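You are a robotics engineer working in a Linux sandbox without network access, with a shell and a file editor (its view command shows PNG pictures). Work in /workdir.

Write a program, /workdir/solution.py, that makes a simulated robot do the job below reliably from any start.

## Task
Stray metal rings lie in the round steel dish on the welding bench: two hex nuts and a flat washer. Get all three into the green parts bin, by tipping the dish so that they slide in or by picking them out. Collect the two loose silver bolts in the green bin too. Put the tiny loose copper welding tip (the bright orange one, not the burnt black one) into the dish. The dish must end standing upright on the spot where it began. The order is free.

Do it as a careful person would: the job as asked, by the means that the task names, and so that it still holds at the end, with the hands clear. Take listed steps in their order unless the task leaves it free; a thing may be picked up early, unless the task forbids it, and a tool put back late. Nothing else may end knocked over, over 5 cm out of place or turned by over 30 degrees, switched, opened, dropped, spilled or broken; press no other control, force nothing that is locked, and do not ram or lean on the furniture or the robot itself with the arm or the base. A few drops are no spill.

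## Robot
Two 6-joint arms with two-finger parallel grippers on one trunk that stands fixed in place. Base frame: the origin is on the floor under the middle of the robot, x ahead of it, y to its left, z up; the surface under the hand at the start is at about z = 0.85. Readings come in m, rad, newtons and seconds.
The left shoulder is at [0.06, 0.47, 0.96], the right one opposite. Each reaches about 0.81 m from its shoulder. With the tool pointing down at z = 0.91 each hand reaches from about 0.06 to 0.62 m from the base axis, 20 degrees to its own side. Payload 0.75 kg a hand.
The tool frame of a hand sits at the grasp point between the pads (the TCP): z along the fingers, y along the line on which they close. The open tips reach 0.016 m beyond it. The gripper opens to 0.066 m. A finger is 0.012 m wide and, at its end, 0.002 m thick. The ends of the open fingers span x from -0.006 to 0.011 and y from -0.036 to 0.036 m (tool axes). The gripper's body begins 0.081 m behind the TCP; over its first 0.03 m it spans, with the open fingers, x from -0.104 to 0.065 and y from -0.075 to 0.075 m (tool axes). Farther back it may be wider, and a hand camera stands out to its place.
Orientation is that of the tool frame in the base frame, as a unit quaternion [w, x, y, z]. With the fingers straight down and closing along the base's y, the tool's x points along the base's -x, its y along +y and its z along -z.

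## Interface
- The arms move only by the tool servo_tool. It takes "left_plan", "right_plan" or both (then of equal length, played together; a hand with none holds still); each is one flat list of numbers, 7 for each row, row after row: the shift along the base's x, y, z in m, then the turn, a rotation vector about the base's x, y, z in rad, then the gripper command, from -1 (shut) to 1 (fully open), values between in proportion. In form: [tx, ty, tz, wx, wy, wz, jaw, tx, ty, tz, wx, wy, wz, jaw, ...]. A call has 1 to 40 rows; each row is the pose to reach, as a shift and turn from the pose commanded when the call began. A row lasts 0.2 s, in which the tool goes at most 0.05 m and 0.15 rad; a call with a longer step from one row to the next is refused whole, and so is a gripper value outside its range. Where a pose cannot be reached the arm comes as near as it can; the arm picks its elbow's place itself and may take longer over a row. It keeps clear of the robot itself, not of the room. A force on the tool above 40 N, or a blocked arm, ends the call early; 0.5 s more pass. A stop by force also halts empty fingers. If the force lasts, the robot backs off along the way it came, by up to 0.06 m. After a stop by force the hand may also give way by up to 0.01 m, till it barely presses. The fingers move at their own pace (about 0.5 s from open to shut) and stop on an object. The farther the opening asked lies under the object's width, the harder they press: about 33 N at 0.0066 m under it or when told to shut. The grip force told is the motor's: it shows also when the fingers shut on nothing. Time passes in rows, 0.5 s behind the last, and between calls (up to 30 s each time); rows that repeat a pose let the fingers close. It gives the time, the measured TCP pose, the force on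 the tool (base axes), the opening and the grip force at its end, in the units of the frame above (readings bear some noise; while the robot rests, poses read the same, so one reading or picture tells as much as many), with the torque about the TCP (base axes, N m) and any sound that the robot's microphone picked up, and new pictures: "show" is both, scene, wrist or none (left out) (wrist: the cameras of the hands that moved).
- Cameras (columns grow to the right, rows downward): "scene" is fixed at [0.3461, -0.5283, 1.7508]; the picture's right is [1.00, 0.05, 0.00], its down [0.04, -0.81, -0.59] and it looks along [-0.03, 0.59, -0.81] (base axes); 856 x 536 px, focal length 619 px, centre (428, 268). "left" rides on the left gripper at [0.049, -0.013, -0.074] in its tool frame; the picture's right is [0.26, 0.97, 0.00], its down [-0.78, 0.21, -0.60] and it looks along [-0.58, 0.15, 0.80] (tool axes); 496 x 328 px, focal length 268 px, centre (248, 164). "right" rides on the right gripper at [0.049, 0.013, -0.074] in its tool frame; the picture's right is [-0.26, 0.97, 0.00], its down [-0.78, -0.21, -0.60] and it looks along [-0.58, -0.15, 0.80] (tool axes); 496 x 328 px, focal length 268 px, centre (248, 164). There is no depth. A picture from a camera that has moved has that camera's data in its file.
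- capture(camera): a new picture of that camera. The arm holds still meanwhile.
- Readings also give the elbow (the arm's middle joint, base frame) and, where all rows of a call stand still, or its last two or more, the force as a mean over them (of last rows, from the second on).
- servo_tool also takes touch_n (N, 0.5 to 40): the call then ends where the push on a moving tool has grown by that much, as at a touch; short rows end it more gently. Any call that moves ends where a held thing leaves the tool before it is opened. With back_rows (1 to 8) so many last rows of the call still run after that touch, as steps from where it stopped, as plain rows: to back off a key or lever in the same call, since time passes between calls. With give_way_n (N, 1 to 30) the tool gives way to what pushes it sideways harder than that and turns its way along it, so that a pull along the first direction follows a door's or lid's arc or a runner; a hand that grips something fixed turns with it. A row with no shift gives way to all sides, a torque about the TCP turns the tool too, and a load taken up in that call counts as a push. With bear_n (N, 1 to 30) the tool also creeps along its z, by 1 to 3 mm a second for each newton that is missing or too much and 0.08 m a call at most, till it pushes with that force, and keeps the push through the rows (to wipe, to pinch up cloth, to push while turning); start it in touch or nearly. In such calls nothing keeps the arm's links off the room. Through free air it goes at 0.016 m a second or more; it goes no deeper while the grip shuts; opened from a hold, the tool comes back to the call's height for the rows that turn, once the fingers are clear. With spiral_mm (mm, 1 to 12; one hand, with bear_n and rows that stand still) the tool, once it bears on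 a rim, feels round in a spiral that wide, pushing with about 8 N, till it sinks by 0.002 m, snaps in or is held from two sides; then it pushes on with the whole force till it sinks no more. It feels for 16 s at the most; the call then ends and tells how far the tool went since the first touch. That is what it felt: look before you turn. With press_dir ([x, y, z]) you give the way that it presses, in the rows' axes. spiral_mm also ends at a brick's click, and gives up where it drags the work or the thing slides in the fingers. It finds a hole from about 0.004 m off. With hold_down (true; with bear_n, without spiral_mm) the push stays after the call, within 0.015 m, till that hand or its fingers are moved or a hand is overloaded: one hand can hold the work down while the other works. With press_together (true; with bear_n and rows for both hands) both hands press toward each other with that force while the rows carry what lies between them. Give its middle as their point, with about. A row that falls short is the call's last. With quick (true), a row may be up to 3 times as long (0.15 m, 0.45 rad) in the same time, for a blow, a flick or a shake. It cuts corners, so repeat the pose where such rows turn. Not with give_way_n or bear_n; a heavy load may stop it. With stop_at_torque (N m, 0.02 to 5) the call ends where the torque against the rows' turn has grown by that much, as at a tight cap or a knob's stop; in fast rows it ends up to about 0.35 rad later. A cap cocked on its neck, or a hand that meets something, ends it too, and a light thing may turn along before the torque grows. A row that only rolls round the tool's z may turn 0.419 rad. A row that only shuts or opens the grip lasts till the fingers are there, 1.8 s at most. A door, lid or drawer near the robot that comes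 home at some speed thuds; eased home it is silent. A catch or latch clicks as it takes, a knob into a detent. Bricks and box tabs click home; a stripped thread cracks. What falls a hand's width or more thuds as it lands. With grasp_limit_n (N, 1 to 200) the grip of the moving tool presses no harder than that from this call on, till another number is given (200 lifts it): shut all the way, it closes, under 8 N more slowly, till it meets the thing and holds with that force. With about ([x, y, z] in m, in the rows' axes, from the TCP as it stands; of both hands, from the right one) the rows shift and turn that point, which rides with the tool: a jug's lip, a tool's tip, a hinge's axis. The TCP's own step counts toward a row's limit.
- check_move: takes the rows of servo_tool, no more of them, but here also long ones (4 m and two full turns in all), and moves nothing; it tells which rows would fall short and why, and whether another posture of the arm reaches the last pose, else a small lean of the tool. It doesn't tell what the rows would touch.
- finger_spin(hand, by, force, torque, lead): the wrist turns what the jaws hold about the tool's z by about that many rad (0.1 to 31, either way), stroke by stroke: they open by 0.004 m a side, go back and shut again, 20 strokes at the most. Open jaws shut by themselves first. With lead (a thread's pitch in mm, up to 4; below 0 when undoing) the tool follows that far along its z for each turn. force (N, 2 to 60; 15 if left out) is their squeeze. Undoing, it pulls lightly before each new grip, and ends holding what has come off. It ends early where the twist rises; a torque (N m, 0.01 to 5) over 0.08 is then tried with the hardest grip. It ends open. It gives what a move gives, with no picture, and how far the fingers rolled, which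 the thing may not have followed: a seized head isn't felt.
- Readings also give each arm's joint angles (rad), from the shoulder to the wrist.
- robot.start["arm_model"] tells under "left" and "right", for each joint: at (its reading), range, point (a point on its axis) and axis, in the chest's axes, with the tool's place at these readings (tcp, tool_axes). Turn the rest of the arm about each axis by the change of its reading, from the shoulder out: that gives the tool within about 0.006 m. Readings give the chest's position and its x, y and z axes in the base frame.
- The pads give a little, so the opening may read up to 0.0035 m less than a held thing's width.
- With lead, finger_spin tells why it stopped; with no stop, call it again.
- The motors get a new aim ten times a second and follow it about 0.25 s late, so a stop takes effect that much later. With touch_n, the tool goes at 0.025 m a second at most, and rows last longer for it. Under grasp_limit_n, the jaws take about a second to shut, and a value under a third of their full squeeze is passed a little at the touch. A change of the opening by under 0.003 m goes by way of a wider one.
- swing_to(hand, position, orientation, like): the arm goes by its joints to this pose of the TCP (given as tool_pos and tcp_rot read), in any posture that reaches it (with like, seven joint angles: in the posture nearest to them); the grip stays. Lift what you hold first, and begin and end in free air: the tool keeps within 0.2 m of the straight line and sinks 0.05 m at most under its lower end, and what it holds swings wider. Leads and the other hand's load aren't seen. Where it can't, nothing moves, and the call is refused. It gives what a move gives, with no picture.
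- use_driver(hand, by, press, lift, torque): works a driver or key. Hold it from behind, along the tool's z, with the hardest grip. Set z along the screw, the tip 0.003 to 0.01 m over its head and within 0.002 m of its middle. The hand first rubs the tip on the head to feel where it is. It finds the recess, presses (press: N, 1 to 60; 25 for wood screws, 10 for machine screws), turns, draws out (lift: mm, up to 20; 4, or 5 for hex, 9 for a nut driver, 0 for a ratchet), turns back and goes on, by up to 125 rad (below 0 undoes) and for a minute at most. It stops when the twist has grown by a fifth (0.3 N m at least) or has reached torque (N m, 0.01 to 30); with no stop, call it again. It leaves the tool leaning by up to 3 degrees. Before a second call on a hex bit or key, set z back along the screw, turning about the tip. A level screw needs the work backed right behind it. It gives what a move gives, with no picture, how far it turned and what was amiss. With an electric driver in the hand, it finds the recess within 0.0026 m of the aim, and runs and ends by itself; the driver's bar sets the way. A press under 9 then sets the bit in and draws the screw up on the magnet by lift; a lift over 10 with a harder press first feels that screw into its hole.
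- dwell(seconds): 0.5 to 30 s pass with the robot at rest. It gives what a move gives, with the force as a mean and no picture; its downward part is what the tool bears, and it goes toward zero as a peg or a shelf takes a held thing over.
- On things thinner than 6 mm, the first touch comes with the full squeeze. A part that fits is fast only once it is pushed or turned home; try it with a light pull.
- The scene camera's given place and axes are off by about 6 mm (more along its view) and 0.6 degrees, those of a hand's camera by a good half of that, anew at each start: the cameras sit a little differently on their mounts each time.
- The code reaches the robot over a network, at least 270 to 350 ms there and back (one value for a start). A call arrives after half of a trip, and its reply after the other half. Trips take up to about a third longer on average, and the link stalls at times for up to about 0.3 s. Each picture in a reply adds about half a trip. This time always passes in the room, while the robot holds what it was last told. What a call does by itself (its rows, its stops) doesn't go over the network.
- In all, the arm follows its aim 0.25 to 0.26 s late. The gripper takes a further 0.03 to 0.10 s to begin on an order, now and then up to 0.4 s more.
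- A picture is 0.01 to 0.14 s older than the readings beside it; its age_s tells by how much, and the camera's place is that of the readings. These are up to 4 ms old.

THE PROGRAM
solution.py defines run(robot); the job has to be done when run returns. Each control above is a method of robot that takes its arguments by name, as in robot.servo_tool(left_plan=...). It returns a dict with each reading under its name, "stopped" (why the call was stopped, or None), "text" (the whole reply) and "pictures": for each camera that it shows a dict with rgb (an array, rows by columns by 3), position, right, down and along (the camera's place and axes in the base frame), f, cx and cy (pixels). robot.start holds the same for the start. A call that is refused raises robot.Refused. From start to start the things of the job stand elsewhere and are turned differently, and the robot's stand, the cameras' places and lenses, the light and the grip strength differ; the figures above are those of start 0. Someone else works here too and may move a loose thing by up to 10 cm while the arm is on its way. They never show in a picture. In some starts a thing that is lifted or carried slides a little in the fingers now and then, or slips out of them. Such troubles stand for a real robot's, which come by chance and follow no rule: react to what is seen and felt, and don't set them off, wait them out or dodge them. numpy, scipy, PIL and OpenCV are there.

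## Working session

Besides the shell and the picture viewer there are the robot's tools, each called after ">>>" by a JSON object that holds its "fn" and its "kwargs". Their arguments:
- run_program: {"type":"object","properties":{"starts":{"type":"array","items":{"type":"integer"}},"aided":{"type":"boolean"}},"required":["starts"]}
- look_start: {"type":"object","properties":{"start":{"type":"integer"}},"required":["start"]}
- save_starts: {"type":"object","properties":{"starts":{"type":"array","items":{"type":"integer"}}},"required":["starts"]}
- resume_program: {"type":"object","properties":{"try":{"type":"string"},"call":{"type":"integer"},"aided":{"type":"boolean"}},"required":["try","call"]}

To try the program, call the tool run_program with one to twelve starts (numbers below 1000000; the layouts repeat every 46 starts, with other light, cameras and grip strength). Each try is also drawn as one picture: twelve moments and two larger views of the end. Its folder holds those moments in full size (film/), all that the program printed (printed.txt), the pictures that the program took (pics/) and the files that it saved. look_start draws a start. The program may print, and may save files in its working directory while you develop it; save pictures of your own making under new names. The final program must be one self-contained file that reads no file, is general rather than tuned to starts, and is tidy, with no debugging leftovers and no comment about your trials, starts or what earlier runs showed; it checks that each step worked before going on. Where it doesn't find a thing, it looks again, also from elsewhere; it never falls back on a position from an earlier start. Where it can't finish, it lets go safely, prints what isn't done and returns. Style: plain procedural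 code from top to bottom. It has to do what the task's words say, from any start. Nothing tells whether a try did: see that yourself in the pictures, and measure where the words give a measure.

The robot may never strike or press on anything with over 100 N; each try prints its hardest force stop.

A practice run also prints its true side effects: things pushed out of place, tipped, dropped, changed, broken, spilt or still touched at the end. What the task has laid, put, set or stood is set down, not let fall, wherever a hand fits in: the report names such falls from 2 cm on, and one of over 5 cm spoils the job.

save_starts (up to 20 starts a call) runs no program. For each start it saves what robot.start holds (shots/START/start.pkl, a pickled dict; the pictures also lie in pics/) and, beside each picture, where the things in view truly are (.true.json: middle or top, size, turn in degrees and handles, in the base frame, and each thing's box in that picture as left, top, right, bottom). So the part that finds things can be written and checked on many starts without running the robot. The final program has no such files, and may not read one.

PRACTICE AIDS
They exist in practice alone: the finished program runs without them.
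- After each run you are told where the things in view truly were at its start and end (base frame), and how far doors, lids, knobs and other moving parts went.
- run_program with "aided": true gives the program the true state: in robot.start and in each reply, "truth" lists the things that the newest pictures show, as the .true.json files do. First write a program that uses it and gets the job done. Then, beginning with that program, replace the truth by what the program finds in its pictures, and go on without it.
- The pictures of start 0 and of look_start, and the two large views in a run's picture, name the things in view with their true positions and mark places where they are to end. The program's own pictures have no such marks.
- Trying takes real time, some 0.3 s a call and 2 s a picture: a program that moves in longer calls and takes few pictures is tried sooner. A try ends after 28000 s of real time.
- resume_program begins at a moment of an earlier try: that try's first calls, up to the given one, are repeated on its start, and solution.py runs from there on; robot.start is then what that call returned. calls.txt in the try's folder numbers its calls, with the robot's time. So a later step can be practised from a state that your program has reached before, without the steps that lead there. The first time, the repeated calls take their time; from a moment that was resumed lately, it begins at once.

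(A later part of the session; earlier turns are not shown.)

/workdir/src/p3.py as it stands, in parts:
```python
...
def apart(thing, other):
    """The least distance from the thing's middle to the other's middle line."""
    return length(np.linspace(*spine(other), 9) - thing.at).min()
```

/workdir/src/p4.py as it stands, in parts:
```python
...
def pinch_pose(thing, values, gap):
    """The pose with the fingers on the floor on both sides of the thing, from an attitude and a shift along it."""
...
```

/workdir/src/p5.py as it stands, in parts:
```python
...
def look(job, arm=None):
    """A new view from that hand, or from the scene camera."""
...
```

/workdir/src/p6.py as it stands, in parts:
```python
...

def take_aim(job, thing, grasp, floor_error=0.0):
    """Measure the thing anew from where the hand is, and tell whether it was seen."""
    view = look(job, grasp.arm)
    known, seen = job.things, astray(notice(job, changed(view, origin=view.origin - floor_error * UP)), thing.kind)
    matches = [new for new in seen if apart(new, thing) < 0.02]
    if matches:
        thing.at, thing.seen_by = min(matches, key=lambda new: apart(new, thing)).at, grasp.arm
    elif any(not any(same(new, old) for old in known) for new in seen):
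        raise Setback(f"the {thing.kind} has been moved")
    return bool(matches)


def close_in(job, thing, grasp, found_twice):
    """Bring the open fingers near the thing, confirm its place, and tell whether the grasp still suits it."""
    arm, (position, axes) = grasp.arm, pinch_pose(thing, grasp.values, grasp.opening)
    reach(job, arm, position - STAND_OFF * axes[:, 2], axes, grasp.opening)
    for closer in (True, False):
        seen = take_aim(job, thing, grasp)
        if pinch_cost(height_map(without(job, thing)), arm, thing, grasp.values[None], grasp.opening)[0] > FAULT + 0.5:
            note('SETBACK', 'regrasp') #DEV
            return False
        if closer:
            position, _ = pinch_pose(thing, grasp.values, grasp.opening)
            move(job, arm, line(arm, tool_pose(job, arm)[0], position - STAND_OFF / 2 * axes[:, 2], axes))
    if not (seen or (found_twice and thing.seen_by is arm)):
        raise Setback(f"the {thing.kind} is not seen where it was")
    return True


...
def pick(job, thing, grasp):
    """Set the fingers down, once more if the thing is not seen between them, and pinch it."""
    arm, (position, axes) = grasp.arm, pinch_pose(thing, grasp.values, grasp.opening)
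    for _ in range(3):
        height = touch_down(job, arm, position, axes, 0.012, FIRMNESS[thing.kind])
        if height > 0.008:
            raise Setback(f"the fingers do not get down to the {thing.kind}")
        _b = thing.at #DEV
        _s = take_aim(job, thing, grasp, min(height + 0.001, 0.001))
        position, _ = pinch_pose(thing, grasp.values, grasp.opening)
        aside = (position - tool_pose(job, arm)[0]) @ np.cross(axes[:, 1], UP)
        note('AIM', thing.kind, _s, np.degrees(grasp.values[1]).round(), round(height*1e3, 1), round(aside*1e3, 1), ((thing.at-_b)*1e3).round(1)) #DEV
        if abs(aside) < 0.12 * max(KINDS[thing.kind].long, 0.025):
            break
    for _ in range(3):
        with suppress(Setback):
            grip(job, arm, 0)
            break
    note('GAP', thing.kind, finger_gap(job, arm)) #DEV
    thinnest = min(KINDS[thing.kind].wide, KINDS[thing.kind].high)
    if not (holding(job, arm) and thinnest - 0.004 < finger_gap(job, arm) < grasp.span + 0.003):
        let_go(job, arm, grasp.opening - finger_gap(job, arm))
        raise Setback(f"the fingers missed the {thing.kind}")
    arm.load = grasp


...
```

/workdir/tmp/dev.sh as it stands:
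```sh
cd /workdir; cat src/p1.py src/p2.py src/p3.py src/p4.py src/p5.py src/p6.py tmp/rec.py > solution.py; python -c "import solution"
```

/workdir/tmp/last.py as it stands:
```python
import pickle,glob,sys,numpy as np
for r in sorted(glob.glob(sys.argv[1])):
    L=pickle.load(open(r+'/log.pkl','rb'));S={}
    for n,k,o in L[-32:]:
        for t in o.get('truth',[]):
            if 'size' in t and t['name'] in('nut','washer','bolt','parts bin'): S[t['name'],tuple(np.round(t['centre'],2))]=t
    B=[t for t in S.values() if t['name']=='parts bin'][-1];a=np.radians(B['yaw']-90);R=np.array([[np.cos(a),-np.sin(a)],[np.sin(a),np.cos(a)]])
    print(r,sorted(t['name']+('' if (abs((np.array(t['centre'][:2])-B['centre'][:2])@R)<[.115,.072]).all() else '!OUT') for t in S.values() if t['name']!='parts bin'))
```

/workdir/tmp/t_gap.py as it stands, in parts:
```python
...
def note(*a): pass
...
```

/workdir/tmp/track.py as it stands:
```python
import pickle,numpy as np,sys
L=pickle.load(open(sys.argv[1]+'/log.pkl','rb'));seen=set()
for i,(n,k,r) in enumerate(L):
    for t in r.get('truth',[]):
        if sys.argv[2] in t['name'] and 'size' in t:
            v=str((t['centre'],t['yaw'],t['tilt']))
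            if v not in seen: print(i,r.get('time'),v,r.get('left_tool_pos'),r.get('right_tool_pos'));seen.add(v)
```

```bash
cd /workdir && export OMP_NUM_THREADS=1 && grep -E "^\[(45[8-9]|4[6-9].)\]" runs/026_start106/notes.txt | grep -vE "travel" | cut -c1-170 | head -44; python tmp/track.py runs/026_start106 tip | head -4 | cut -c1-130; grep calib runs/026_start106/notes.txt; python tmp/show.py 026_106:466-492 >/dev/null
```

```text
[458] SEEN right dish None tip bench [0.532 0.028] 0.91
[458] PLAN tip [0.5317 0.0281] right [ 70. -36.  -0.] 0.0 0.038 0.64 dish [ 0.3805 -0.0557] [144.   8.  -0.] 0.001 0.04
[459]    move right 4 miss [-1.6  2.4 -0.1] lag [ -1. -56.  -3.   0.  -4.   7.] [1 0 0 1 1 1] [-1.4, -2.7, -10.1] 0.066
[461]    move right 1 miss [ 0.3 -0.9 -1.1] lag [-2. -4. -9.  3.  2. -1.] [0 1 1 1 0 0] [3.2, 4.3, 5.6] 0.038
[462] BINCHECK 138 0
[464]    move right 6 miss [ 1.1 -2.2  0.1] lag [-0. -4. -5.  5. -1.  3.] [0 1 1 1 0 0] [0.7, 1.4, 5.2] 0.038
[465] SEEN right dish None tip bench [0.532 0.028] 0.94
[466]    move right 2 miss [-0.8 -0.7 -0. ] lag [  2.  -5. -18.   2.   1.   3.] [1 1 0 0 1 1] [-22.1, -21.8, -0.9] 0.038
[467] SEEN right dish None tip bench [0.532 0.029] 0.95
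[468]    move right 2 miss [-0.7 -1.3 -4.8] lag [  4. -13.  -3.   1.  -5.   5.] [1 1 1 1 0 0] [-24.1, -21.7, 0.2] 0.038
[469]    creep [-0.2 -0.4  3.4] 0.0 [-13.7, -14.6, 1.4]
[470]    creep [-0.2  1.   2.7] 1.3 [-7.8, -7.8, 3.8]
[471]    creep [0.2 1.3 2.4] 3.0 [0.6, 1.3, 5.0]
[472]    creep [0.2 1.5 0.1] 0.0 [0.2, 0.1, 5.5]
[473]    creep [ 1.5  1.1 -0.1] 1.9 [17.1, 14.7, 10.5]
[474]    creep [ 1.5  1.  -0.7] 3.2 [17.4, 14.9, 11.3]
[474] TOUCH 0.012 [ 1.5  1.  -0.7] 3.2 rot [ 0.1 -0.5  0.1]
[476] SEEN right dish None tip bench [0.531 0.026] 0.63
[476] AIM tip True -36.0 -0.7 -5.2 [-1.1 -2.8]
[477]    move right 2 miss [ 1.7 -0.5 -2.2] lag [ -1. -17.  10.   5.  -6.  -5.] [0 1 1 1 0 0] [5.2, 5.8, 5.8] 0.038
[478]    creep [ 1.3 -1.2  4. ] 0.0 [7.3, 6.1, 5.1]
[479]    creep [-0.1 -0.3  1.9] 0.0 [8.4, 7.0, 4.3]
[480]    creep [ 0.  -0.3  0.7] 0.0 [1.4, 0.9, 6.1]
[481]    creep [ 0.  -0.3  0.7] 2.0 [-1.3, -1.3, 7.5]
[482]    creep [ 0.4 -0.1  0.3] 3.6 [-0.6, -2.1, 8.1]
[483]    creep [ 0.4 -0.1  0.3] 5.6 [-4.6, -6.3, 7.8]
[483] TOUCH 0.012 [ 0.4 -0.1  0.3] 5.6 rot [0.3 0.  0. ]
[485] SEEN right dish None tip bench [0.531 0.024] 0.49
[485] AIM tip True -36.0 0.3 -2.0 [ 0.  -2.4]
[486] GAP tip 0.0
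[487] SETBACK the fingers missed the tip
[487] VIEW left [0.5317 0.0281] 0.2 0.06
[488]    move right 9 miss [ 0.6 -0.4 -0.3] lag [ -3. -51. -16.   1.   5.   7.] [0 0 0 0 1 1] [10.3, 9.8, -3.2] 0.038
[490]    move right 1 miss [-1.4 -0.1  2. ] lag [ -5. -10.   4.  -1.  -2.   4.] [0 0 1 0 1 1] [11.4, 1.5, 6.3] 0.038
[492]    move left 1 miss [-2.6 -1.8  2.6] lag [  1.  -1. -17.   6.  -1.  -3.] [0 1 0 1 0 0] [-14.0, 20.1, -8.0] 0.066
[493] BINCHECK 95 0
[495]    move left 4 miss [-0.5  1.4 -1. ] lag [  1. -44. -12.   6.   3.  -2.] [1 0 1 1 0 0] [16.2, -22.9, 2.4] 0.066
[496] SEEN left dish None tip bench [0.542 0.078] 0.89
[496] PLAN tip [0.5416 0.0782] right [ 79. -54.  -3.] -0.001 0.034 0.92 dish [ 0.3806 -0.0558] [ 36. -44.  -2.] 0.003 0.08
[497]    move left 4 miss [ 0.3  0.5 -0.2] lag [  2.  -2. -24.  -3.  11.   6.] [1 1 0 0 1 1] [-17.0, 20.8, -9.6] 0.066
[499]    move left 1 miss [ 1.2 -1.5 -0.4] lag [  9. -20.   2.  -1.   7.   8.] [1 0 1 0 1 1] [9.5, -2.8, 5.4] 0.066
0 0.0 ([0.526, 0.024, 0.853], 140.0, 0) [0.3067, 0.1787, 1.162] [0.3004, -0.4701, 1.158]
486 1032.5 ([0.535, 0.066, 0.853], -63.0, 0) [0.2268, 0.4658, 1.0581] [0.5196, 0.0246, 0.8583]
518 1098.8 ([0.535, 0.067, 0.854], -102.0, 27) [0.2276, 0.4627, 1.0585] [0.5211, 0.0726, 0.853]
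519 1101.9 ([0.515, 0.05, 1.025], -101.0, 26) [0.2275, 0.4627, 1.0585] [0.5072, 0.0556, 1.0229]
[41] calib [0.93, 1.99] [0.3925 0.1732 2.6828] [ 1.2  1.  -0.7  0.8  0.8  3.2 -1.7 -0.  -0.6  5.4 -1.   0.1]
```

View /workdir/tmp/v.png

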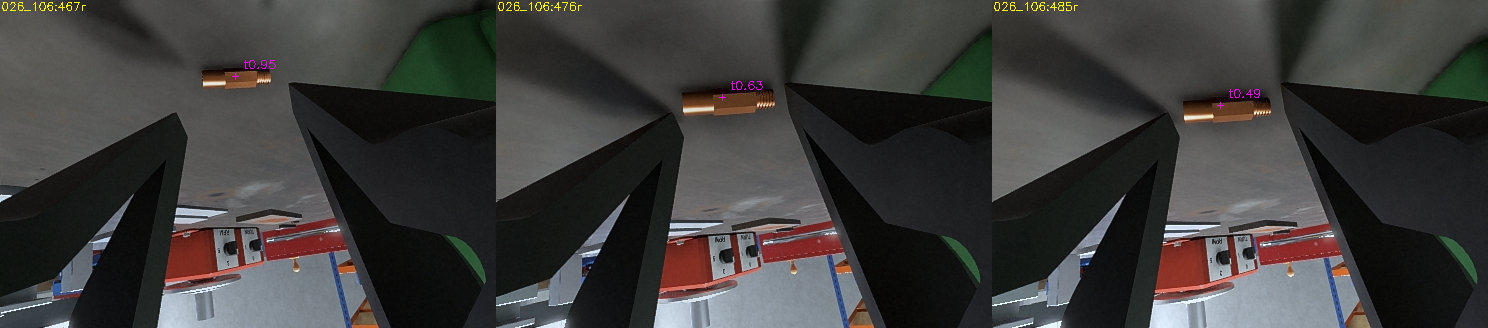

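```bash
cd /workdir && python - <<'E'
def sub(f,a,b):
    s=open(f).read();assert s.count(a)==1,(f,a,s.count(a));open(f,'w').write(s.replace(a,b))
f='src/p6.py'
sub(f,'''def take_aim(job, thing, grasp, floor_error=0.0):
    """Measure the thing anew from where the hand is, and tell whether it was seen."""
    view = look(job, grasp.arm)
''','''def take_aim(job, thing, view, floor_error=0.0):
    """Measure the thing anew in that view, with the floor that much higher, and tell whether it was seen."""
''')
sub(f,'''key=lambda new: apart(new, thing)).at, grasp.arm''','''key=lambda new: apart(new, thing)).at, view.arm''')
sub(f,'''seen = take_aim(job, thing, grasp)''','''seen = take_aim(job, thing, look(job, arm))''')
sub(f,'''    arm, (position, axes) = grasp.arm, pinch_pose(thing, grasp.values, grasp.opening)
    for _ in range(3):
''','''    arm, approach_view = grasp.arm, job.view
    position, axes = pinch_pose(thing, grasp.values, grasp.opening)
    for _ in range(3):
''')
sub(f,'''        _s = take_aim(job, thing, grasp, min(height + 0.001, 0.001))
''','''        floor_error = min(height, 0) + 0.001
        if not take_aim(job, thing, look(job, arm), floor_error):
            take_aim(job, thing, approach_view, floor_error)
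''')
sub(f,"note('AIM', thing.kind, _s, ","note('AIM', thing.kind, _b is not thing.at, ")
E
sh tmp/dev.sh
```

```text
(no output)
```

>>> {"fn": "run_program", "kwargs": {"starts": [142,150,151,152,153,154,155,156,157,158,159,160], "aided": true}}

```text
start 142: the program ran to its end; ended at 630 s after 324 calls; force stops 0; side effects: none; picture: runs/029_start142/film.png
truly, at the start (base frame, m): washer middle [0.37, -0.012, 0.865], turned -90.0 degrees; parts bin middle [0.416, 0.183, 0.912], turned -69.0 degrees; nut middle [0.394, -0.052, 0.868], turned -90.0 degrees; nut middle [0.346, -0.052, 0.868], turned -90.0 degrees; bolt middle [0.395, 0.395, 0.859], turned -85.0 degrees; bolt middle [0.318, 0.477, 0.859], turned -6.0 degrees; new contact tip middle [0.608, 0.041, 0.853], turned 16.0 degrees; steel parts dish middle [0.37, -0.032, 0.871], turned -90.0 degrees
truly, at the end (base frame, m): washer middle [0.421, 0.161, 0.855], turned -39.0 degrees; parts bin middle [0.416, 0.183, 0.912], turned -69.0 degrees; nut middle [0.401, 0.128, 0.858], turned -133.0 degrees; nut middle [0.441, 0.147, 0.858], turned -33.0 degrees; bolt middle [0.377, 0.181, 0.861], turned -72.0 degrees; bolt middle [0.363, 0.139, 0.863], turned -75.0 degrees; new contact tip middle [0.376, -0.028, 0.867], turned 37.0 degrees; steel parts dish middle [0.37, -0.033, 0.871], turned -90.0 degrees
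truly, parts that move: vice handle turns from 0 (shut) to 8640 (open) degrees: 0 at the start, 0 to 0 on the way, 0 at the end; vice jaw slides from 0 (shut) to 96 (open) mm: 0 at the start, 0 to 0 on the way, 0 at the end

start 150: the program ran to its end; ended at 637 s after 295 calls; force stops 0; side effects: none; picture: runs/029_start150/film.png
truly, at the start (base frame, m): washer middle [0.37, -0.177, 0.865], turned -90.0 degrees; parts bin middle [0.409, 0.085, 0.912], turned -87.0 degrees; nut middle [0.394, -0.217, 0.868], turned -90.0 degrees; nut middle [0.346, -0.217, 0.868], turned -90.0 degrees; bolt middle [0.281, 0.234, 0.859], turned 98.0 degrees; bolt middle [0.55, 0.244, 0.859], turned -79.0 degrees; steel parts dish middle [0.37, -0.197, 0.871], turned -90.0 degrees
truly, at the end (base frame, m): washer middle [0.363, 0.125, 0.855], turned 105.0 degrees; parts bin middle [0.409, 0.085, 0.912], turned -87.0 degrees; nut middle [0.349, 0.084, 0.858], turned 31.0 degrees; nut middle [0.359, 0.129, 0.861], turned 145.0 degrees; bolt middle [0.408, 0.074, 0.863], turned -89.0 degrees; bolt middle [0.439, 0.08, 0.863], turned 92.0 degrees; new contact tip middle [0.403, -0.191, 0.867], turned -151.0 degrees; steel parts dish middle [0.375, -0.197, 0.871], turned -90.0 degrees
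truly, parts that move: torch trigger slides from 0 (shut) to 4 (open) mm: -0 at the start, -0 to -0 on the way, -0 at the end

start 151: the program ran to its end; ended at 748 s after 354 calls; force stops 0; side effects: none; picture: runs/029_start151/film.png
truly, at the start (base frame, m): washer middle [0.316, -0.18, 0.865], turned -90.0 degrees; parts bin middle [0.344, 0.01, 0.912], turned 63.0 degrees; nut middle [0.34, -0.22, 0.868], turned -90.0 degrees; nut middle [0.292, -0.22, 0.868], turned -90.0 degrees; bolt middle [0.328, 0.185, 0.859], turned 131.0 degrees; bolt middle [0.381, 0.294, 0.859], turned 155.0 degrees; new contact tip middle [0.553, -0.22, 0.853], turned 37.0 degrees; steel parts dish middle [0.316, -0.2, 0.871], turned -90.0 degrees; vice handle middle [0.217, 0.83, 0.928], turned to 0.0 degrees (shut 0.0, open 8640.0); vice jaw middle [0.391, 0.83, 0.912], slid to 0.0 (shut 0.0, open 0.096)
truly, at the end (base frame, m): washer middle [0.357, 0.028, 0.855], turned 63.0 degrees; parts bin middle [0.344, 0.01, 0.912], turned 63.0 degrees; nut middle [0.387, 0.008, 0.858], turned -6.0 degrees; nut middle [0.357, 0.031, 0.861], turned 124.0 degrees; bolt middle [0.361, 0.006, 0.863], turned 59.0 degrees; bolt middle [0.322, -0.001, 0.863], turned -113.0 degrees; new contact tip middle [0.318, -0.2, 0.867], turned -10.0 degrees; steel parts dish middle [0.316, -0.201, 0.871], turned -89.0 degrees
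truly, parts that move: vice handle turns from 0 (shut) to 8640 (open) degrees: 0 at the start, 0 to 0 on the way, 0 at the end; vice jaw slides from 0 (shut) to 96 (open) mm: 0 at the start, 0 to 0 on the way, 0 at the end
Trying again: the nut has been moved
Carrying was broken off: stopped in row 11 (right hand): the held thing left the tool; the commanded pose is now the measured one

start 152: the program ran to its end; ended at 857 s after 393 calls; force stops 0; side effects: none; picture: runs/029_start152/film.png
truly, at the start (base frame, m): washer middle [0.37, -0.048, 0.865], turned -90.0 degrees; parts bin middle [0.386, 0.164, 0.912], turned -117.0 degrees; nut middle [0.394, -0.088, 0.868], turned -90.0 degrees; nut middle [0.346, -0.088, 0.868], turned -90.0 degrees; bolt middle [0.253, 0.334, 0.859], turned -171.0 degrees; bolt middle [0.495, 0.361, 0.859], turned 5.0 degrees; new contact tip middle [0.526, 0.024, 0.853], turned 140.0 degrees; steel parts dish middle [0.37, -0.068, 0.871], turned -90.0 degrees
truly, at the end (base frame, m): washer middle [0.351, 0.152, 0.855], turned -133.0 degrees; parts bin middle [0.382, 0.168, 0.912], turned -118.0 degrees; nut middle [0.398, 0.208, 0.858], turned 31.0 degrees; nut middle [0.386, 0.187, 0.858], turned 59.0 degrees; bolt middle [0.389, 0.146, 0.863], turned -118.0 degrees; bolt middle [0.347, 0.2, 0.863], turned 56.0 degrees; new contact tip middle [0.369, -0.076, 0.867], turned -149.0 degrees; steel parts dish middle [0.371, -0.069, 0.871], turned -91.0 degrees
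truly, parts that move: vice handle turns from 0 (shut) to 8640 (open) degrees: 0 at the start, 0 to 0 on the way, 0 at the end; vice jaw slides from 0 (shut) to 96 (open) mm: 0 at the start, 0 to 0 on the way, 0 at the end; turntable speed dial turns from 0 (shut) to 180 (open) degrees: 90 at the start, 90 to 90 on the way, 90 at the end
Trying again: the fingers missed the tip
Trying again: no hand can take the tip from where it lies
Trying again: no hand can take the tip from where it lies

start 153: the program ran to its end; ended at 1047 s after 452 calls; force stops 0; side effects: none; picture: runs/029_start153/film.png
truly, at the start (base frame, m): washer middle [0.42, -0.085, 0.865], turned -90.0 degrees; parts bin middle [0.408, 0.097, 0.912], turned 71.0 degrees; nut middle [0.444, -0.125, 0.868], turned -90.0 degrees; nut middle [0.396, -0.125, 0.868], turned -90.0 degrees; bolt middle [0.393, 0.296, 0.859], turned 107.0 degrees; bolt middle [0.417, 0.447, 0.859], turned 24.0 degrees; new contact tip middle [0.572, -0.028, 0.853], turned 123.0 degrees; steel parts dish middle [0.42, -0.105, 0.871], turned -90.0 degrees
truly, at the end (base frame, m): washer middle [0.36, 0.109, 0.855], turned -88.0 degrees; parts bin middle [0.408, 0.097, 0.912], turned 71.0 degrees; nut middle [0.413, 0.081, 0.858], turned 11.0 degrees; nut middle [0.381, 0.06, 0.858], turned -132.0 degrees; bolt middle [0.463, 0.067, 0.863], turned -103.0 degrees; bolt middle [0.399, 0.118, 0.861], turned -109.0 degrees; new contact tip middle [0.425, -0.102, 0.867], turned 40.0 degrees; steel parts dish middle [0.421, -0.105, 0.871], turned -90.0 degrees; vice handle middle [0.267, 0.88, 0.928], turned to 0.0 degrees (shut 0.0, open 8640.0)
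truly, parts that move: vice handle turns from 0 (shut) to 8640 (open) degrees: 0 at the start, 0 to 0 on the way, 0 at the end
Trying again: the fingers missed the washer
Trying again: the washer is not seen where it was
Trying again: the washer is not seen where it was
Trying again: the bolt is not seen where it was

start 154: the program ran to its end; ended at 641 s after 305 calls; force stops 0; side effects: none; picture: runs/029_start154/film.png
truly, at the start (base frame, m): washer middle [0.37, -0.044, 0.865], turned -90.0 degrees; parts bin middle [0.39, 0.136, 0.912], turned -90.0 degrees; nut middle [0.394, -0.084, 0.868], turned -90.0 degrees; nut middle [0.346, -0.084, 0.868], turned -90.0 degrees; bolt middle [0.325, 0.256, 0.859], turned -103.0 degrees; bolt middle [0.373, 0.511, 0.859], turned -132.0 degrees; new contact tip middle [0.478, -0.165, 0.853], turned -11.0 degrees; steel parts dish middle [0.37, -0.064, 0.871], turned -90.0 degrees
truly, at the end (base frame, m): washer middle [0.379, 0.106, 0.855], turned -116.0 degrees; parts bin middle [0.39, 0.136, 0.912], turned -90.0 degrees; nut middle [0.395, 0.091, 0.858], turned -118.0 degrees; nut middle [0.383, 0.168, 0.858], turned 66.0 degrees; bolt middle [0.349, 0.157, 0.863], turned 86.0 degrees; bolt middle [0.393, 0.117, 0.867], turned -90.0 degrees; new contact tip middle [0.376, -0.06, 0.867], turned -15.0 degrees; steel parts dish middle [0.37, -0.064, 0.871], turned -90.0 degrees; vice handle middle [0.217, 0.83, 0.928], turned to 0.0 degrees (shut 0.0, open 8640.0)
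truly, parts that move: vice handle turns from 0 (shut) to 8640 (open) degrees: 0 at the start, 0 to 0 on the way, 0 at the end; vice jaw slides from 0 (shut) to 96 (open) mm: 0 at the start, 0 to 0 on the way, 0 at the end

start 155: the program ran to its end; ended at 650 s after 312 calls; force stops 0; side effects: none; picture: runs/029_start155/film.png
truly, at the start (base frame, m): washer middle [0.37, -0.146, 0.865], turned -90.0 degrees; parts bin middle [0.321, 0.033, 0.912], turned -103.0 degrees; nut middle [0.394, -0.186, 0.868], turned -90.0 degrees; nut middle [0.346, -0.186, 0.868], turned -90.0 degrees; bolt middle [0.331, 0.242, 0.859], turned -104.0 degrees; bolt middle [0.565, 0.334, 0.859], turned -96.0 degrees; new contact tip middle [0.479, -0.139, 0.853], turned 33.0 degrees; steel parts dish middle [0.37, -0.166, 0.871], turned -90.0 degrees
truly, at the end (base frame, m): washer middle [0.297, 0.057, 0.855], turned 93.0 degrees; parts bin middle [0.318, 0.034, 0.912], turned -103.0 degrees; nut middle [0.305, 0.055, 0.861], turned -166.0 degrees; nut middle [0.265, 0.07, 0.858], turned 141.0 degrees; bolt middle [0.326, 0.012, 0.863], turned 74.0 degrees; bolt middle [0.275, 0.02, 0.863], turned 74.0 degrees; new contact tip middle [0.373, -0.169, 0.867], turned 169.0 degrees; steel parts dish middle [0.371, -0.164, 0.871], turned -89.0 degrees; vice handle middle [0.217, 0.83, 0.928], turned to 0.0 degrees (shut 0.0, open 8640.0); vice jaw middle [0.392, 0.83, 0.912], slid to 0.0 (shut 0.0, open 0.096)
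truly, parts that move: vice handle turns from 0 (shut) to 8640 (open) degrees: 0 at the start, 0 to 0 on the way, 0 at the end; vice jaw slides from 0 (shut) to 96 (open) mm: 0 at the start, 0 to 0 on the way, 0 at the end; turntable speed dial turns from 0 (shut) to 180 (open) degrees: 90 at the start, 90 to 90 on the way, 90 at the end; turntable switch turns from 0 (shut) to 90 (open) degrees: -0 at the start, -0 to -0 on the way, -0 at the end

start 156: the program ran to its end; ended at 674 s after 320 calls; force stops 0; side effects: none; picture: runs/029_start156/film.png
truly, at the start (base frame, m): washer middle [0.37, -0.259, 0.865], turned -90.0 degrees; parts bin middle [0.362, -0.011, 0.912], turned 75.0 degrees; nut middle [0.394, -0.299, 0.868], turned -90.0 degrees; nut middle [0.346, -0.299, 0.868], turned -90.0 degrees; bolt middle [0.318, 0.249, 0.859], turned -150.0 degrees; bolt middle [0.439, 0.306, 0.859], turned -119.0 degrees; new contact tip middle [0.556, -0.227, 0.853], turned -147.0 degrees; steel parts dish middle [0.37, -0.279, 0.871], turned -90.0 degrees; vice handle middle [0.217, 0.63, 0.928], turned to 0.0 degrees (shut 0.0, open 8640.0); vice jaw middle [0.392, 0.63, 0.912], slid to 0.0 (shut 0.0, open 0.096)
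truly, at the end (base frame, m): washer middle [0.388, 0.0, 0.855], turned 87.0 degrees; parts bin middle [0.362, -0.011, 0.912], turned 75.0 degrees; nut middle [0.364, 0.0, 0.858], turned -166.0 degrees; bolt middle [0.369, -0.045, 0.863], turned -104.0 degrees; bolt middle [0.34, -0.025, 0.863], turned -102.0 degrees; new contact tip middle [0.375, -0.279, 0.867], turned -148.0 degrees; steel parts dish middle [0.373, -0.277, 0.871], turned -90.0 degrees; vice handle middle [0.217, 0.63, 0.928], turned to 0.0 degrees (shut 0.0, open 8640.0); vice jaw middle [0.392, 0.63, 0.912], slid to 0.0 (shut 0.0, open 0.096)
truly, parts that move: vice handle turns from 0 (shut) to 8640 (open) degrees: 0 at the start, 0 to 0 on the way, 0 at the end; vice jaw slides from 0 (shut) to 96 (open) mm: 0 at the start, 0 to 0 on the way, 0 at the end
Trying again: no hand can take the nut from where it lies
Trying again: the nut is not seen where it was

start 157: the program ran to its end; ended at 717 s after 329 calls; force stops 0; side effects: none; picture: runs/029_start157/film.png
truly, at the start (base frame, m): washer middle [0.508, -0.18, 0.865], turned -90.0 degrees; parts bin middle [0.539, -0.015, 0.912], turned 101.0 degrees; nut middle [0.532, -0.22, 0.868], turned -90.0 degrees; nut middle [0.484, -0.22, 0.868], turned -90.0 degrees; bolt middle [0.48, 0.226, 0.859], turned -78.0 degrees; bolt middle [0.625, 0.151, 0.859], turned 111.0 degrees; new contact tip middle [0.667, -0.269, 0.853], turned -174.0 degrees; steel parts dish middle [0.508, -0.2, 0.871], turned -90.0 degrees; vice handle middle [0.267, 0.83, 0.928], turned to 0.0 degrees (shut 0.0, open 8640.0)
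truly, at the end (base frame, m): washer middle [0.583, -0.021, 0.855], turned 69.0 degrees; parts bin middle [0.54, -0.017, 0.912], turned 101.0 degrees; nut middle [0.611, 0.044, 0.858], turned 9.0 degrees; nut middle [0.586, 0.044, 0.858], turned -40.0 degrees; bolt middle [0.51, -0.055, 0.86], turned 6.0 degrees; bolt middle [0.517, -0.063, 0.867], turned -85.0 degrees; new contact tip middle [0.509, -0.199, 0.867], turned -98.0 degrees; steel parts dish middle [0.51, -0.198, 0.871], turned -89.0 degrees; vice handle middle [0.267, 0.83, 0.928], turned to 0.0 degrees (shut 0.0, open 8640.0); vice jaw middle [0.442, 0.83, 0.912], slid to 0.0 (shut 0.0, open 0.096)
truly, parts that move: vice handle turns from 0 (shut) to 8640 (open) degrees: 0 at the start, 0 to 0 on the way, 0 at the end; vice jaw slides from 0 (shut) to 96 (open) mm: 0 at the start, 0 to 0 on the way, 0 at the end; torch trigger slides from 0 (shut) to 4 (open) mm: -0 at the start, -0 to -0 on the way, -0 at the end
Carrying was broken off: the bolt cannot be set down in the bin

start 158: the program ran to its end; ended at 732 s after 349 calls; force stops 1, the hardest at 40 N; side effects: none; picture: runs/029_start158/film.png
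truly, at the start (base frame, m): washer middle [0.42, -0.008, 0.865], turned -90.0 degrees; parts bin middle [0.423, 0.218, 0.912], turned -2.0 degrees; nut middle [0.444, -0.048, 0.868], turned -90.0 degrees; nut middle [0.396, -0.048, 0.868], turned -90.0 degrees; bolt middle [0.431, 0.413, 0.859], turned -74.0 degrees; bolt middle [0.561, 0.318, 0.859], turned -87.0 degrees; new contact tip middle [0.619, 0.083, 0.853], turned 172.0 degrees; steel parts dish middle [0.42, -0.028, 0.871], turned -90.0 degrees
truly, at the end (base frame, m): washer middle [0.438, 0.218, 0.855], turned 165.0 degrees; parts bin middle [0.423, 0.218, 0.912], turned -2.0 degrees; nut middle [0.387, 0.204, 0.858], turned 142.0 degrees; nut middle [0.457, 0.179, 0.858], turned -5.0 degrees; bolt middle [0.433, 0.224, 0.863], turned 177.0 degrees; bolt middle [0.407, 0.163, 0.861], turned 180.0 degrees; new contact tip middle [0.432, -0.02, 0.867], turned 131.0 degrees; steel parts dish middle [0.42, -0.028, 0.871], turned -90.0 degrees
truly, parts that move: vice handle turns from 0 (shut) to 8640 (open) degrees: 0 at the start, 0 to 0 on the way, 0 at the end

start 159: the program ran to its end; ended at 684 s after 344 calls; force stops 0; side effects: none; picture: runs/029_start159/film.png
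truly, at the start (base frame, m): washer middle [0.37, -0.065, 0.865], turned -90.0 degrees; parts bin middle [0.348, 0.184, 0.912], turned -105.0 degrees; nut middle [0.394, -0.105, 0.868], turned -90.0 degrees; nut middle [0.346, -0.105, 0.868], turned -90.0 degrees; bolt middle [0.355, 0.326, 0.859], turned -41.0 degrees; bolt middle [0.311, 0.403, 0.859], turned 180.0 degrees; new contact tip middle [0.486, 0.037, 0.853], turned -50.0 degrees; steel parts dish middle [0.37, -0.085, 0.871], turned -90.0 degrees
truly, at the end (base frame, m): washer middle [0.321, 0.146, 0.855], turned -120.0 degrees; parts bin middle [0.348, 0.184, 0.912], turned -105.0 degrees; nut middle [0.366, 0.223, 0.858], turned 43.0 degrees; nut middle [0.323, 0.172, 0.858], turned -102.0 degrees; bolt middle [0.36, 0.176, 0.863], turned 72.0 degrees; bolt middle [0.282, 0.183, 0.863], turned -111.0 degrees; new contact tip middle [0.373, -0.086, 0.867], turned -151.0 degrees; steel parts dish middle [0.37, -0.086, 0.871], turned -90.0 degrees; vice handle middle [0.217, 0.83, 0.928], turned to 0.0 degrees (shut 0.0, open 8640.0); vice jaw middle [0.392, 0.83, 0.912], slid to 0.0 (shut 0.0, open 0.096)
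truly, parts that move: vice handle turns from 0 (shut) to 8640 (open) degrees: 0 at the start, 0 to 0 on the way, 0 at the end; vice jaw slides from 0 (shut) to 96 (open) mm: 0 at the start, 0 to 0 on the way, 0 at the end

start 160: the program ran to its end; ended at 941 s after 429 calls; force stops 0; side effects: none; picture: runs/029_start160/film.png
truly, at the start (base frame, m): washer middle [0.542, -0.23, 0.865], turned -90.0 degrees; parts bin middle [0.527, -0.077, 0.912], turned 89.0 degrees; nut middle [0.566, -0.27, 0.868], turned -90.0 degrees; nut middle [0.518, -0.27, 0.868], turned -90.0 degrees; bolt middle [0.405, 0.059, 0.859], turned -70.0 degrees; new contact tip middle [0.663, -0.294, 0.853], turned 100.0 degrees; steel parts dish middle [0.542, -0.25, 0.871], turned -90.0 degrees; vice handle middle [0.217, 0.78, 0.928], turned to 0.0 degrees (shut 0.0, open 8640.0); vice jaw middle [0.392, 0.78, 0.912], slid to 0.0 (shut 0.0, open 0.096)
truly, at the end (base frame, m): washer middle [0.553, -0.03, 0.855], turned 89.0 degrees; parts bin middle [0.527, -0.077, 0.912], turned 89.0 degrees; nut middle [0.532, -0.035, 0.858], turned -156.0 degrees; nut middle [0.575, -0.027, 0.858], turned 133.0 degrees; bolt middle [0.556, -0.055, 0.863], turned -87.0 degrees; bolt middle [0.548, -0.096, 0.863], turned -81.0 degrees; new contact tip middle [0.545, -0.255, 0.867], turned 72.0 degrees; steel parts dish middle [0.543, -0.249, 0.871], turned -90.0 degrees; vice handle middle [0.217, 0.78, 0.928], turned to 0.0 degrees (shut 0.0, open 8640.0); vice jaw middle [0.392, 0.78, 0.912], slid to 0.0 (shut 0.0, open 0.096)
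truly, parts that move: vice handle turns from 0 (shut) to 8640 (open) degrees: 0 at the start, 0 to 0 on the way, 0 at the end; vice jaw slides from 0 (shut) to 96 (open) mm: 0 at the start, 0 to 0 on the way, 0 at the end; torch trigger slides from 0 (shut) to 4 (open) mm: -0 at the start, -0 to -0 on the way, -0 at the end; turntable speed dial turns from 0 (shut) to 180 (open) degrees: 90 at the start, 90 to 90 on the way, 90 at the end
Trying again: the bolt has been moved
```

```bash
cd /workdir; python tmp/last.py 'runs/029*' | grep -v "'bolt', 'bolt', 'nut', 'nut', 'washer'\]"; python tmp/rep.py 'runs/029_start15[23678]' | grep -v "truth [nb][uo]" | cut -c1-200 | head -50; grep -E "PLAN|AIM|GAP|SETBACK|TOUCH 0.012|SEEN.*washer" runs/029_start153/notes.txt | sed -n '4,34p' | cut -c1-190; python tmp/track.py runs/029_start153 washer | head -5 | cut -c1-70; python tmp/t_graze.py 'runs/029*' | head -8 | cut -c1-170
```

```text
runs/029_start152 ['bolt', 'bolt', 'bolt', 'bolt', 'nut', 'nut', 'nut', 'nut', 'washer', 'washer']
== runs/029_start152 calls 394 views 22 plans 7 miss [1.9 3.9 6.4] binchk min 98 worst [225   0] ['[1.01, 2.1]']
  258 PLAN tip [0.5332 0.0273] right [ 70. -36. -0.] 0.0 0.038 0.64 dish [ 0.3795 -0.0649] [ 46. -29. -1.] 0.0 0.04
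  280 SETBACK the fingers missed the tip | TOUCH 0.012 [1.9 2.1 0.7] 6.8 rot [ 0.3 -0.9 0.3] GAP tip 0.0
  297 SETBACK no hand can take the tip from where it lies
  314    truth bin moved [-39.  18.   0.] to [0.347 0.182 0.912]
  318 SETBACK no hand can take the tip from where it lies
  389    truth bin moved [ 34. -14.   0.] to [0.381 0.168 0.912]
== runs/029_start153 calls 453 views 28 plans 11 miss [1.8 3.  5.4] binchk min 244 worst [272   0] ['[0.94, 2.11]']
  62 SETBACK regrasp
  62 PLAN washer [ 0.422 -0.085] left [-23. -32. 2.] 0.0 0.038 0.82 bin [0.4168 0.0513] [-108. -21. 2.] 0.002 0.05
  84 SETBACK the fingers missed the washer | TOUCH 0.012 [ 1. -1.5 -0.8] 5.8 rot [-0.5 -0.1 -0.8] GAP washer 0.0
  101 SETBACK the washer is not seen where it was
  125 SETBACK the washer is not seen where it was
  135 PLAN washer [ 0.4235 -0.093 ] right [-104. -0. 0.] 0.0 0.038 0.08 bin [0.3657 0.1069] [-106. 24. 0.] 0.056 0.88
  264 SETBACK the bolt is not seen where it was
== runs/029_start156 calls 321 views 23 plans 7 miss [1.  2.  4.1] binchk min 181 worst [209   0] ['[0.85, 1.86]']
  101    truth dish moved [4. 2. 0.] to [ 0.374 -0.277  0.871]
  285 SETBACK no hand can take the nut from where it lies
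  299 SETBACK the nut is not seen where it was
== runs/029_start157 calls 330 views 17 plans 6 miss [2.2 4.3 8.1] binchk min 187 worst [207   0] ['[0.79, 1.59]']
  56 PLAN washer [ 0.5045 -0.1805] right [120. -0. 0.] 0.0 0.038 0.05 bin [ 0.5773 -0.02 ] [-85. 11. 31.] 0.043 0.62
  117    truth dish moved [2. 2. 0.] to [ 0.51  -0.198  0.871]
  178 PLAN bolt [0.4805 0.2245] left [102. 0. -0.] 0.0 0.038 0.05 bin [ 0.4915 -0.0142] [101. 29. -8.] 0.046 0.81
  206 SETBACK the bolt cannot be set down in the bin
  232 PLAN bolt [0.6243 0.1475] left [-61. -24. 2.] 0.003 0.038 0.12 bin [ 0.4884 -0.0197] [106. 26. -0.] 0.056 0.86
== runs/029_start158 calls 350 views 20 plans 7 miss [2.  3.5 9.9] binchk min 92 worst [221   0] ['[0.94, 1.73]']
  287 SETBACK regrasp
  289 !! swing_to stopped (left hand): the force on the tool passed its limit at 40 N (the readings are fr
[41] SEEN right dish [ 0.4225 -0.107 ] washer dish [ 0.427 -0.088] 0.90; nut dish [ 0.45  -0.128] 0.83; nut dish [ 0.401 -0.127] 0.61
[45] SEEN right dish [ 0.4195 -0.1115] washer dish [ 0.423 -0.093] 1.02; nut dish [ 0.446 -0.132] 0.87; nut dish [ 0.399 -0.132] 0.80
[53] SEEN right dish [ 0.4255 -0.1085] washer dish [ 0.421 -0.09 ] 0.96; nut dish [ 0.399 -0.13 ] 0.77; nut dish [ 0.446 -0.13 ] 0.74; tip bench [ 0.575 -0.036] 0.55
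[53] PLAN washer [ 0.421 -0.09 ] left [-30. -32.   3.] 0.0 0.038 0.7 bin [0.4257 0.0479] [-105.  -21.    3.] 0.002 0.03
[62] SEEN left dish [ 0.424  -0.1055] washer dish [ 0.422 -0.085] 0.96; nut dish [ 0.399 -0.125] 0.69; nut dish [ 0.446 -0.124] 0.59
[62] SETBACK regrasp
[62] PLAN washer [ 0.422 -0.085] left [-23. -32.   2.] 0.0 0.038 0.82 bin [0.4168 0.0513] [-108.  -21.    2.] 0.002 0.05
[69] SEEN left dish [ 0.424 -0.107] washer dish [ 0.422 -0.086] 0.96; nut dish [ 0.399 -0.126] 0.73
[71] SEEN left dish [ 0.421  -0.1055] washer dish [ 0.421 -0.086] 0.84; nut dish [ 0.398 -0.126] 0.69
[80] TOUCH 0.012 [ 1.  -1.5 -0.8] 5.8 rot [-0.5 -0.1 -0.8]
[82] SEEN left dish None washer dish [ 0.42  -0.086] 0.66; nut dish [ 0.398 -0.124] 0.48
[82] AIM washer True -32.0 -0.8 -2.3 [-1.   0.5]
[83] GAP washer 0.0
[84] SETBACK the fingers missed the washer
[90] SEEN right dish [ 0.4195 -0.11  ] washer dish [ 0.422 -0.096] 1.03; nut dish [ 0.399 -0.13 ] 0.51; nut dish [ 0.447 -0.131] 0.44
[90] PLAN washer [ 0.4215 -0.096 ] left [148.  30.  -1.] 0.0 0.038 0.67 bin [0.4306 0.0798] [-109.    4.   -1.] 0.005 0.1
[101] SETBACK the washer is not seen where it was
[112] SEEN right dish [ 0.418  -0.1055] washer dish [ 0.42  -0.093] 1.15; nut dish [ 0.397 -0.128] 0.75
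[112] PLAN washer [ 0.42  -0.093] left [150.  30.  -2.] 0.0 0.038 0.73 bin [0.4205 0.1071] [71.  4. -1.] 0.005 0.12
[125] SETBACK the washer is not seen where it was
[135] SEEN right dish [ 0.421 -0.107] washer dish [ 0.424 -0.093] 1.13; nut dish [ 0.447 -0.128] 0.90; nut dish [ 0.401 -0.127] 0.74
[135] PLAN washer [ 0.4235 -0.093 ] right [-104.   -0.    0.] 0.0 0.038 0.08 bin [0.3657 0.1069] [-106.   24.    0.] 0.056 0.88
[142] SEEN right dish None washer dish [ 0.423 -0.093] 1.07; nut dish [ 0.4   -0.128] 0.74
[144] SEEN right dish None washer dish [ 0.423 -0.093] 1.06; nut dish [ 0.399 -0.127] 0.71
[151] TOUCH 0.012 [ 0.2  0.2 -1. ] 4.1 rot [-0.3  0.4  0. ]
[153] SEEN right dish None washer dish [ 0.423 -0.093] 1.02; nut dish [ 0.4   -0.127] 0.81
[153] AIM washer True -0.0 -1.0 -0.4 [0.  0.5]
[154] GAP washer 0.0225
[170] SEEN None dish [ 0.4345 -0.1055] bolt bench [0.424 0.448] 0.97; bolt bench [0.4 0.3] 0.88; bolt bench [0.286 0.038] 0.82; nut dish [ 0.456 -0.124] 0.80; tip bench [ 0.582 -0.028] 0.80;
[173] PLAN nut [ 0.446  -0.1295] left [150.  44.   2.] 0.0 0.033 0.26 bin [0.4188 0.0825] [-109.    4.    2.] 0.005 0.04
[192] TOUCH 0.012 [ 2.  -1.9 -1.6] 6.5 rot [-0.4  0.9  0.1]
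0 0.0 ([0.42, -0.085, 0.865], -90.0, 0) [0.2578, 0.1329, 1.1622] [0.30
83 220.4 ([0.421, -0.084, 0.865], -86.0, 0) [0.4123, -0.0911, 0.8902] 
84 222.8 ([0.419, -0.091, 0.865], -87.0, 0) [0.4132, -0.0908, 0.8905] 
150 393.6 ([0.419, -0.09, 0.865], -87.0, 0) [0.2265, 0.4784, 1.0629] [
154 399.3 ([0.42, -0.09, 0.865], -87.0, 0) [0.2264, 0.4784, 1.063] [0.
029_142 255 tip -52.0 r>r  -4.4 |  22°:-15.5 |  16°:-20.9 |   7°:  -   |   7°: -7.1 | h-4.4 |   8°:  -   |   8°: -4.9 | h-5.0 | GAP tip 0.0058
029_153 375 tip -40.0 r>r  -7.9 |  33°: -9.0 |  29°: -8.0 |  24°: -6.0 | h-1.8 | GAP tip 0.0065
029_159 293 tip -38.0 r>r  -0.6 |  36°: -2.6 |  32°: -2.4 |  25°: -4.3 | h-1.7 | GAP tip 0.0058
029_152 258 tip -36.0 r>r   4.2 |  39°:  1.3 |  35°:  1.0 |  30°:  1.0 | h0.7 | GAP tip 0.0
029_153 215 nut -33.0 r>l   3.2 |  42°: -0.9 |  38°: -0.9 |  32°:  1.8 | h-1.7 | GAP nut 0.0174
029_153 53 washer -32.0 r>l  -0.1 |  42°: -1.7 | SETBACK regrasp
029_153 62 washer -32.0 l>l  -1.8 |  40°: -1.5 |  38°: -2.4 |  30°: -3.3 | h-0.8 | GAP washer 0.0
029_158 278 tip -31.0 l>l  -3.4 |  42°: -9.1 |  36°:-12.0 | SETBACK regrasp
```

```bash
cd /workdir && ls && ls bak && wc -l src/*.py && cat tmp/final.py && ls runs | tail -30
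```

```text
bak
pics
runs
shots
solution.py
src
src_old
start0
tmp
final_a.py
src_014
src_017
src_020
src_022
src_027
src_a
  179 src/p1.py
  256 src/p2.py
  180 src/p3.py
  255 src/p4.py
  182 src/p5.py
  363 src/p6.py
 1415 total
import re,ast,collections
s=''.join(open(f'/workdir/src/p{i}.py').read() for i in range(1,7))
s=''.join(l for l in s.splitlines(True) if not l.rstrip().endswith('#DEV'))
s=s.replace("; note('SETBACK', setback)","").replace("_s = take_aim","take_aim").replace(", angles=best[:3]","")
assert 'note(' not in s and '_JOB' not in s and 'DEV' not in s
open('/workdir/solution.py','w').write(s)
T=ast.parse(s)
used=collections.Counter(n.id for n in ast.walk(T) if isinstance(n,ast.Name) and isinstance(n.ctx,ast.Load))
for n in T.body:
    names=[n.name] if isinstance(n,(ast.FunctionDef,ast.ClassDef)) else [x.id for x in ast.walk(n) if isinstance(x,ast.Name) and isinstance(x.ctx,ast.Store)] if isinstance(n,ast.Assign) else []
    for k in names:
        if not used[k] and k!='run': print('unused',k)
    if isinstance(n,ast.FunctionDef):
        st={x.id for x in ast.walk(n) if isinstance(x,ast.Name) and isinstance(x.ctx,ast.Store)}|{a.arg for a in n.args.args}
        ld={x.id for x in ast.walk(n) if isinstance(x,ast.Name) and isinstance(x.ctx,ast.Load)}
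        if st-ld-{'_'}: print('unused local',n.name,st-ld-{'_'})
for i,l in enumerate(s.splitlines(),1):
    if len(l)>120: print('long',i,len(l),l.strip()[:70])
print(len(s.splitlines()),'lines')
026_start49
026_start55
026_start60
026_start65
026_start72
027_start65
028_start138
028_start139
028_start140
028_start141
028_start142
028_start143
028_start144
028_start145
028_start146
028_start147
028_start148
028_start149
029_start142
029_start150
029_start151
029_start152
029_start153
029_start154
029_start155
029_start156
029_start157
029_start158
029_start159
029_start160
```

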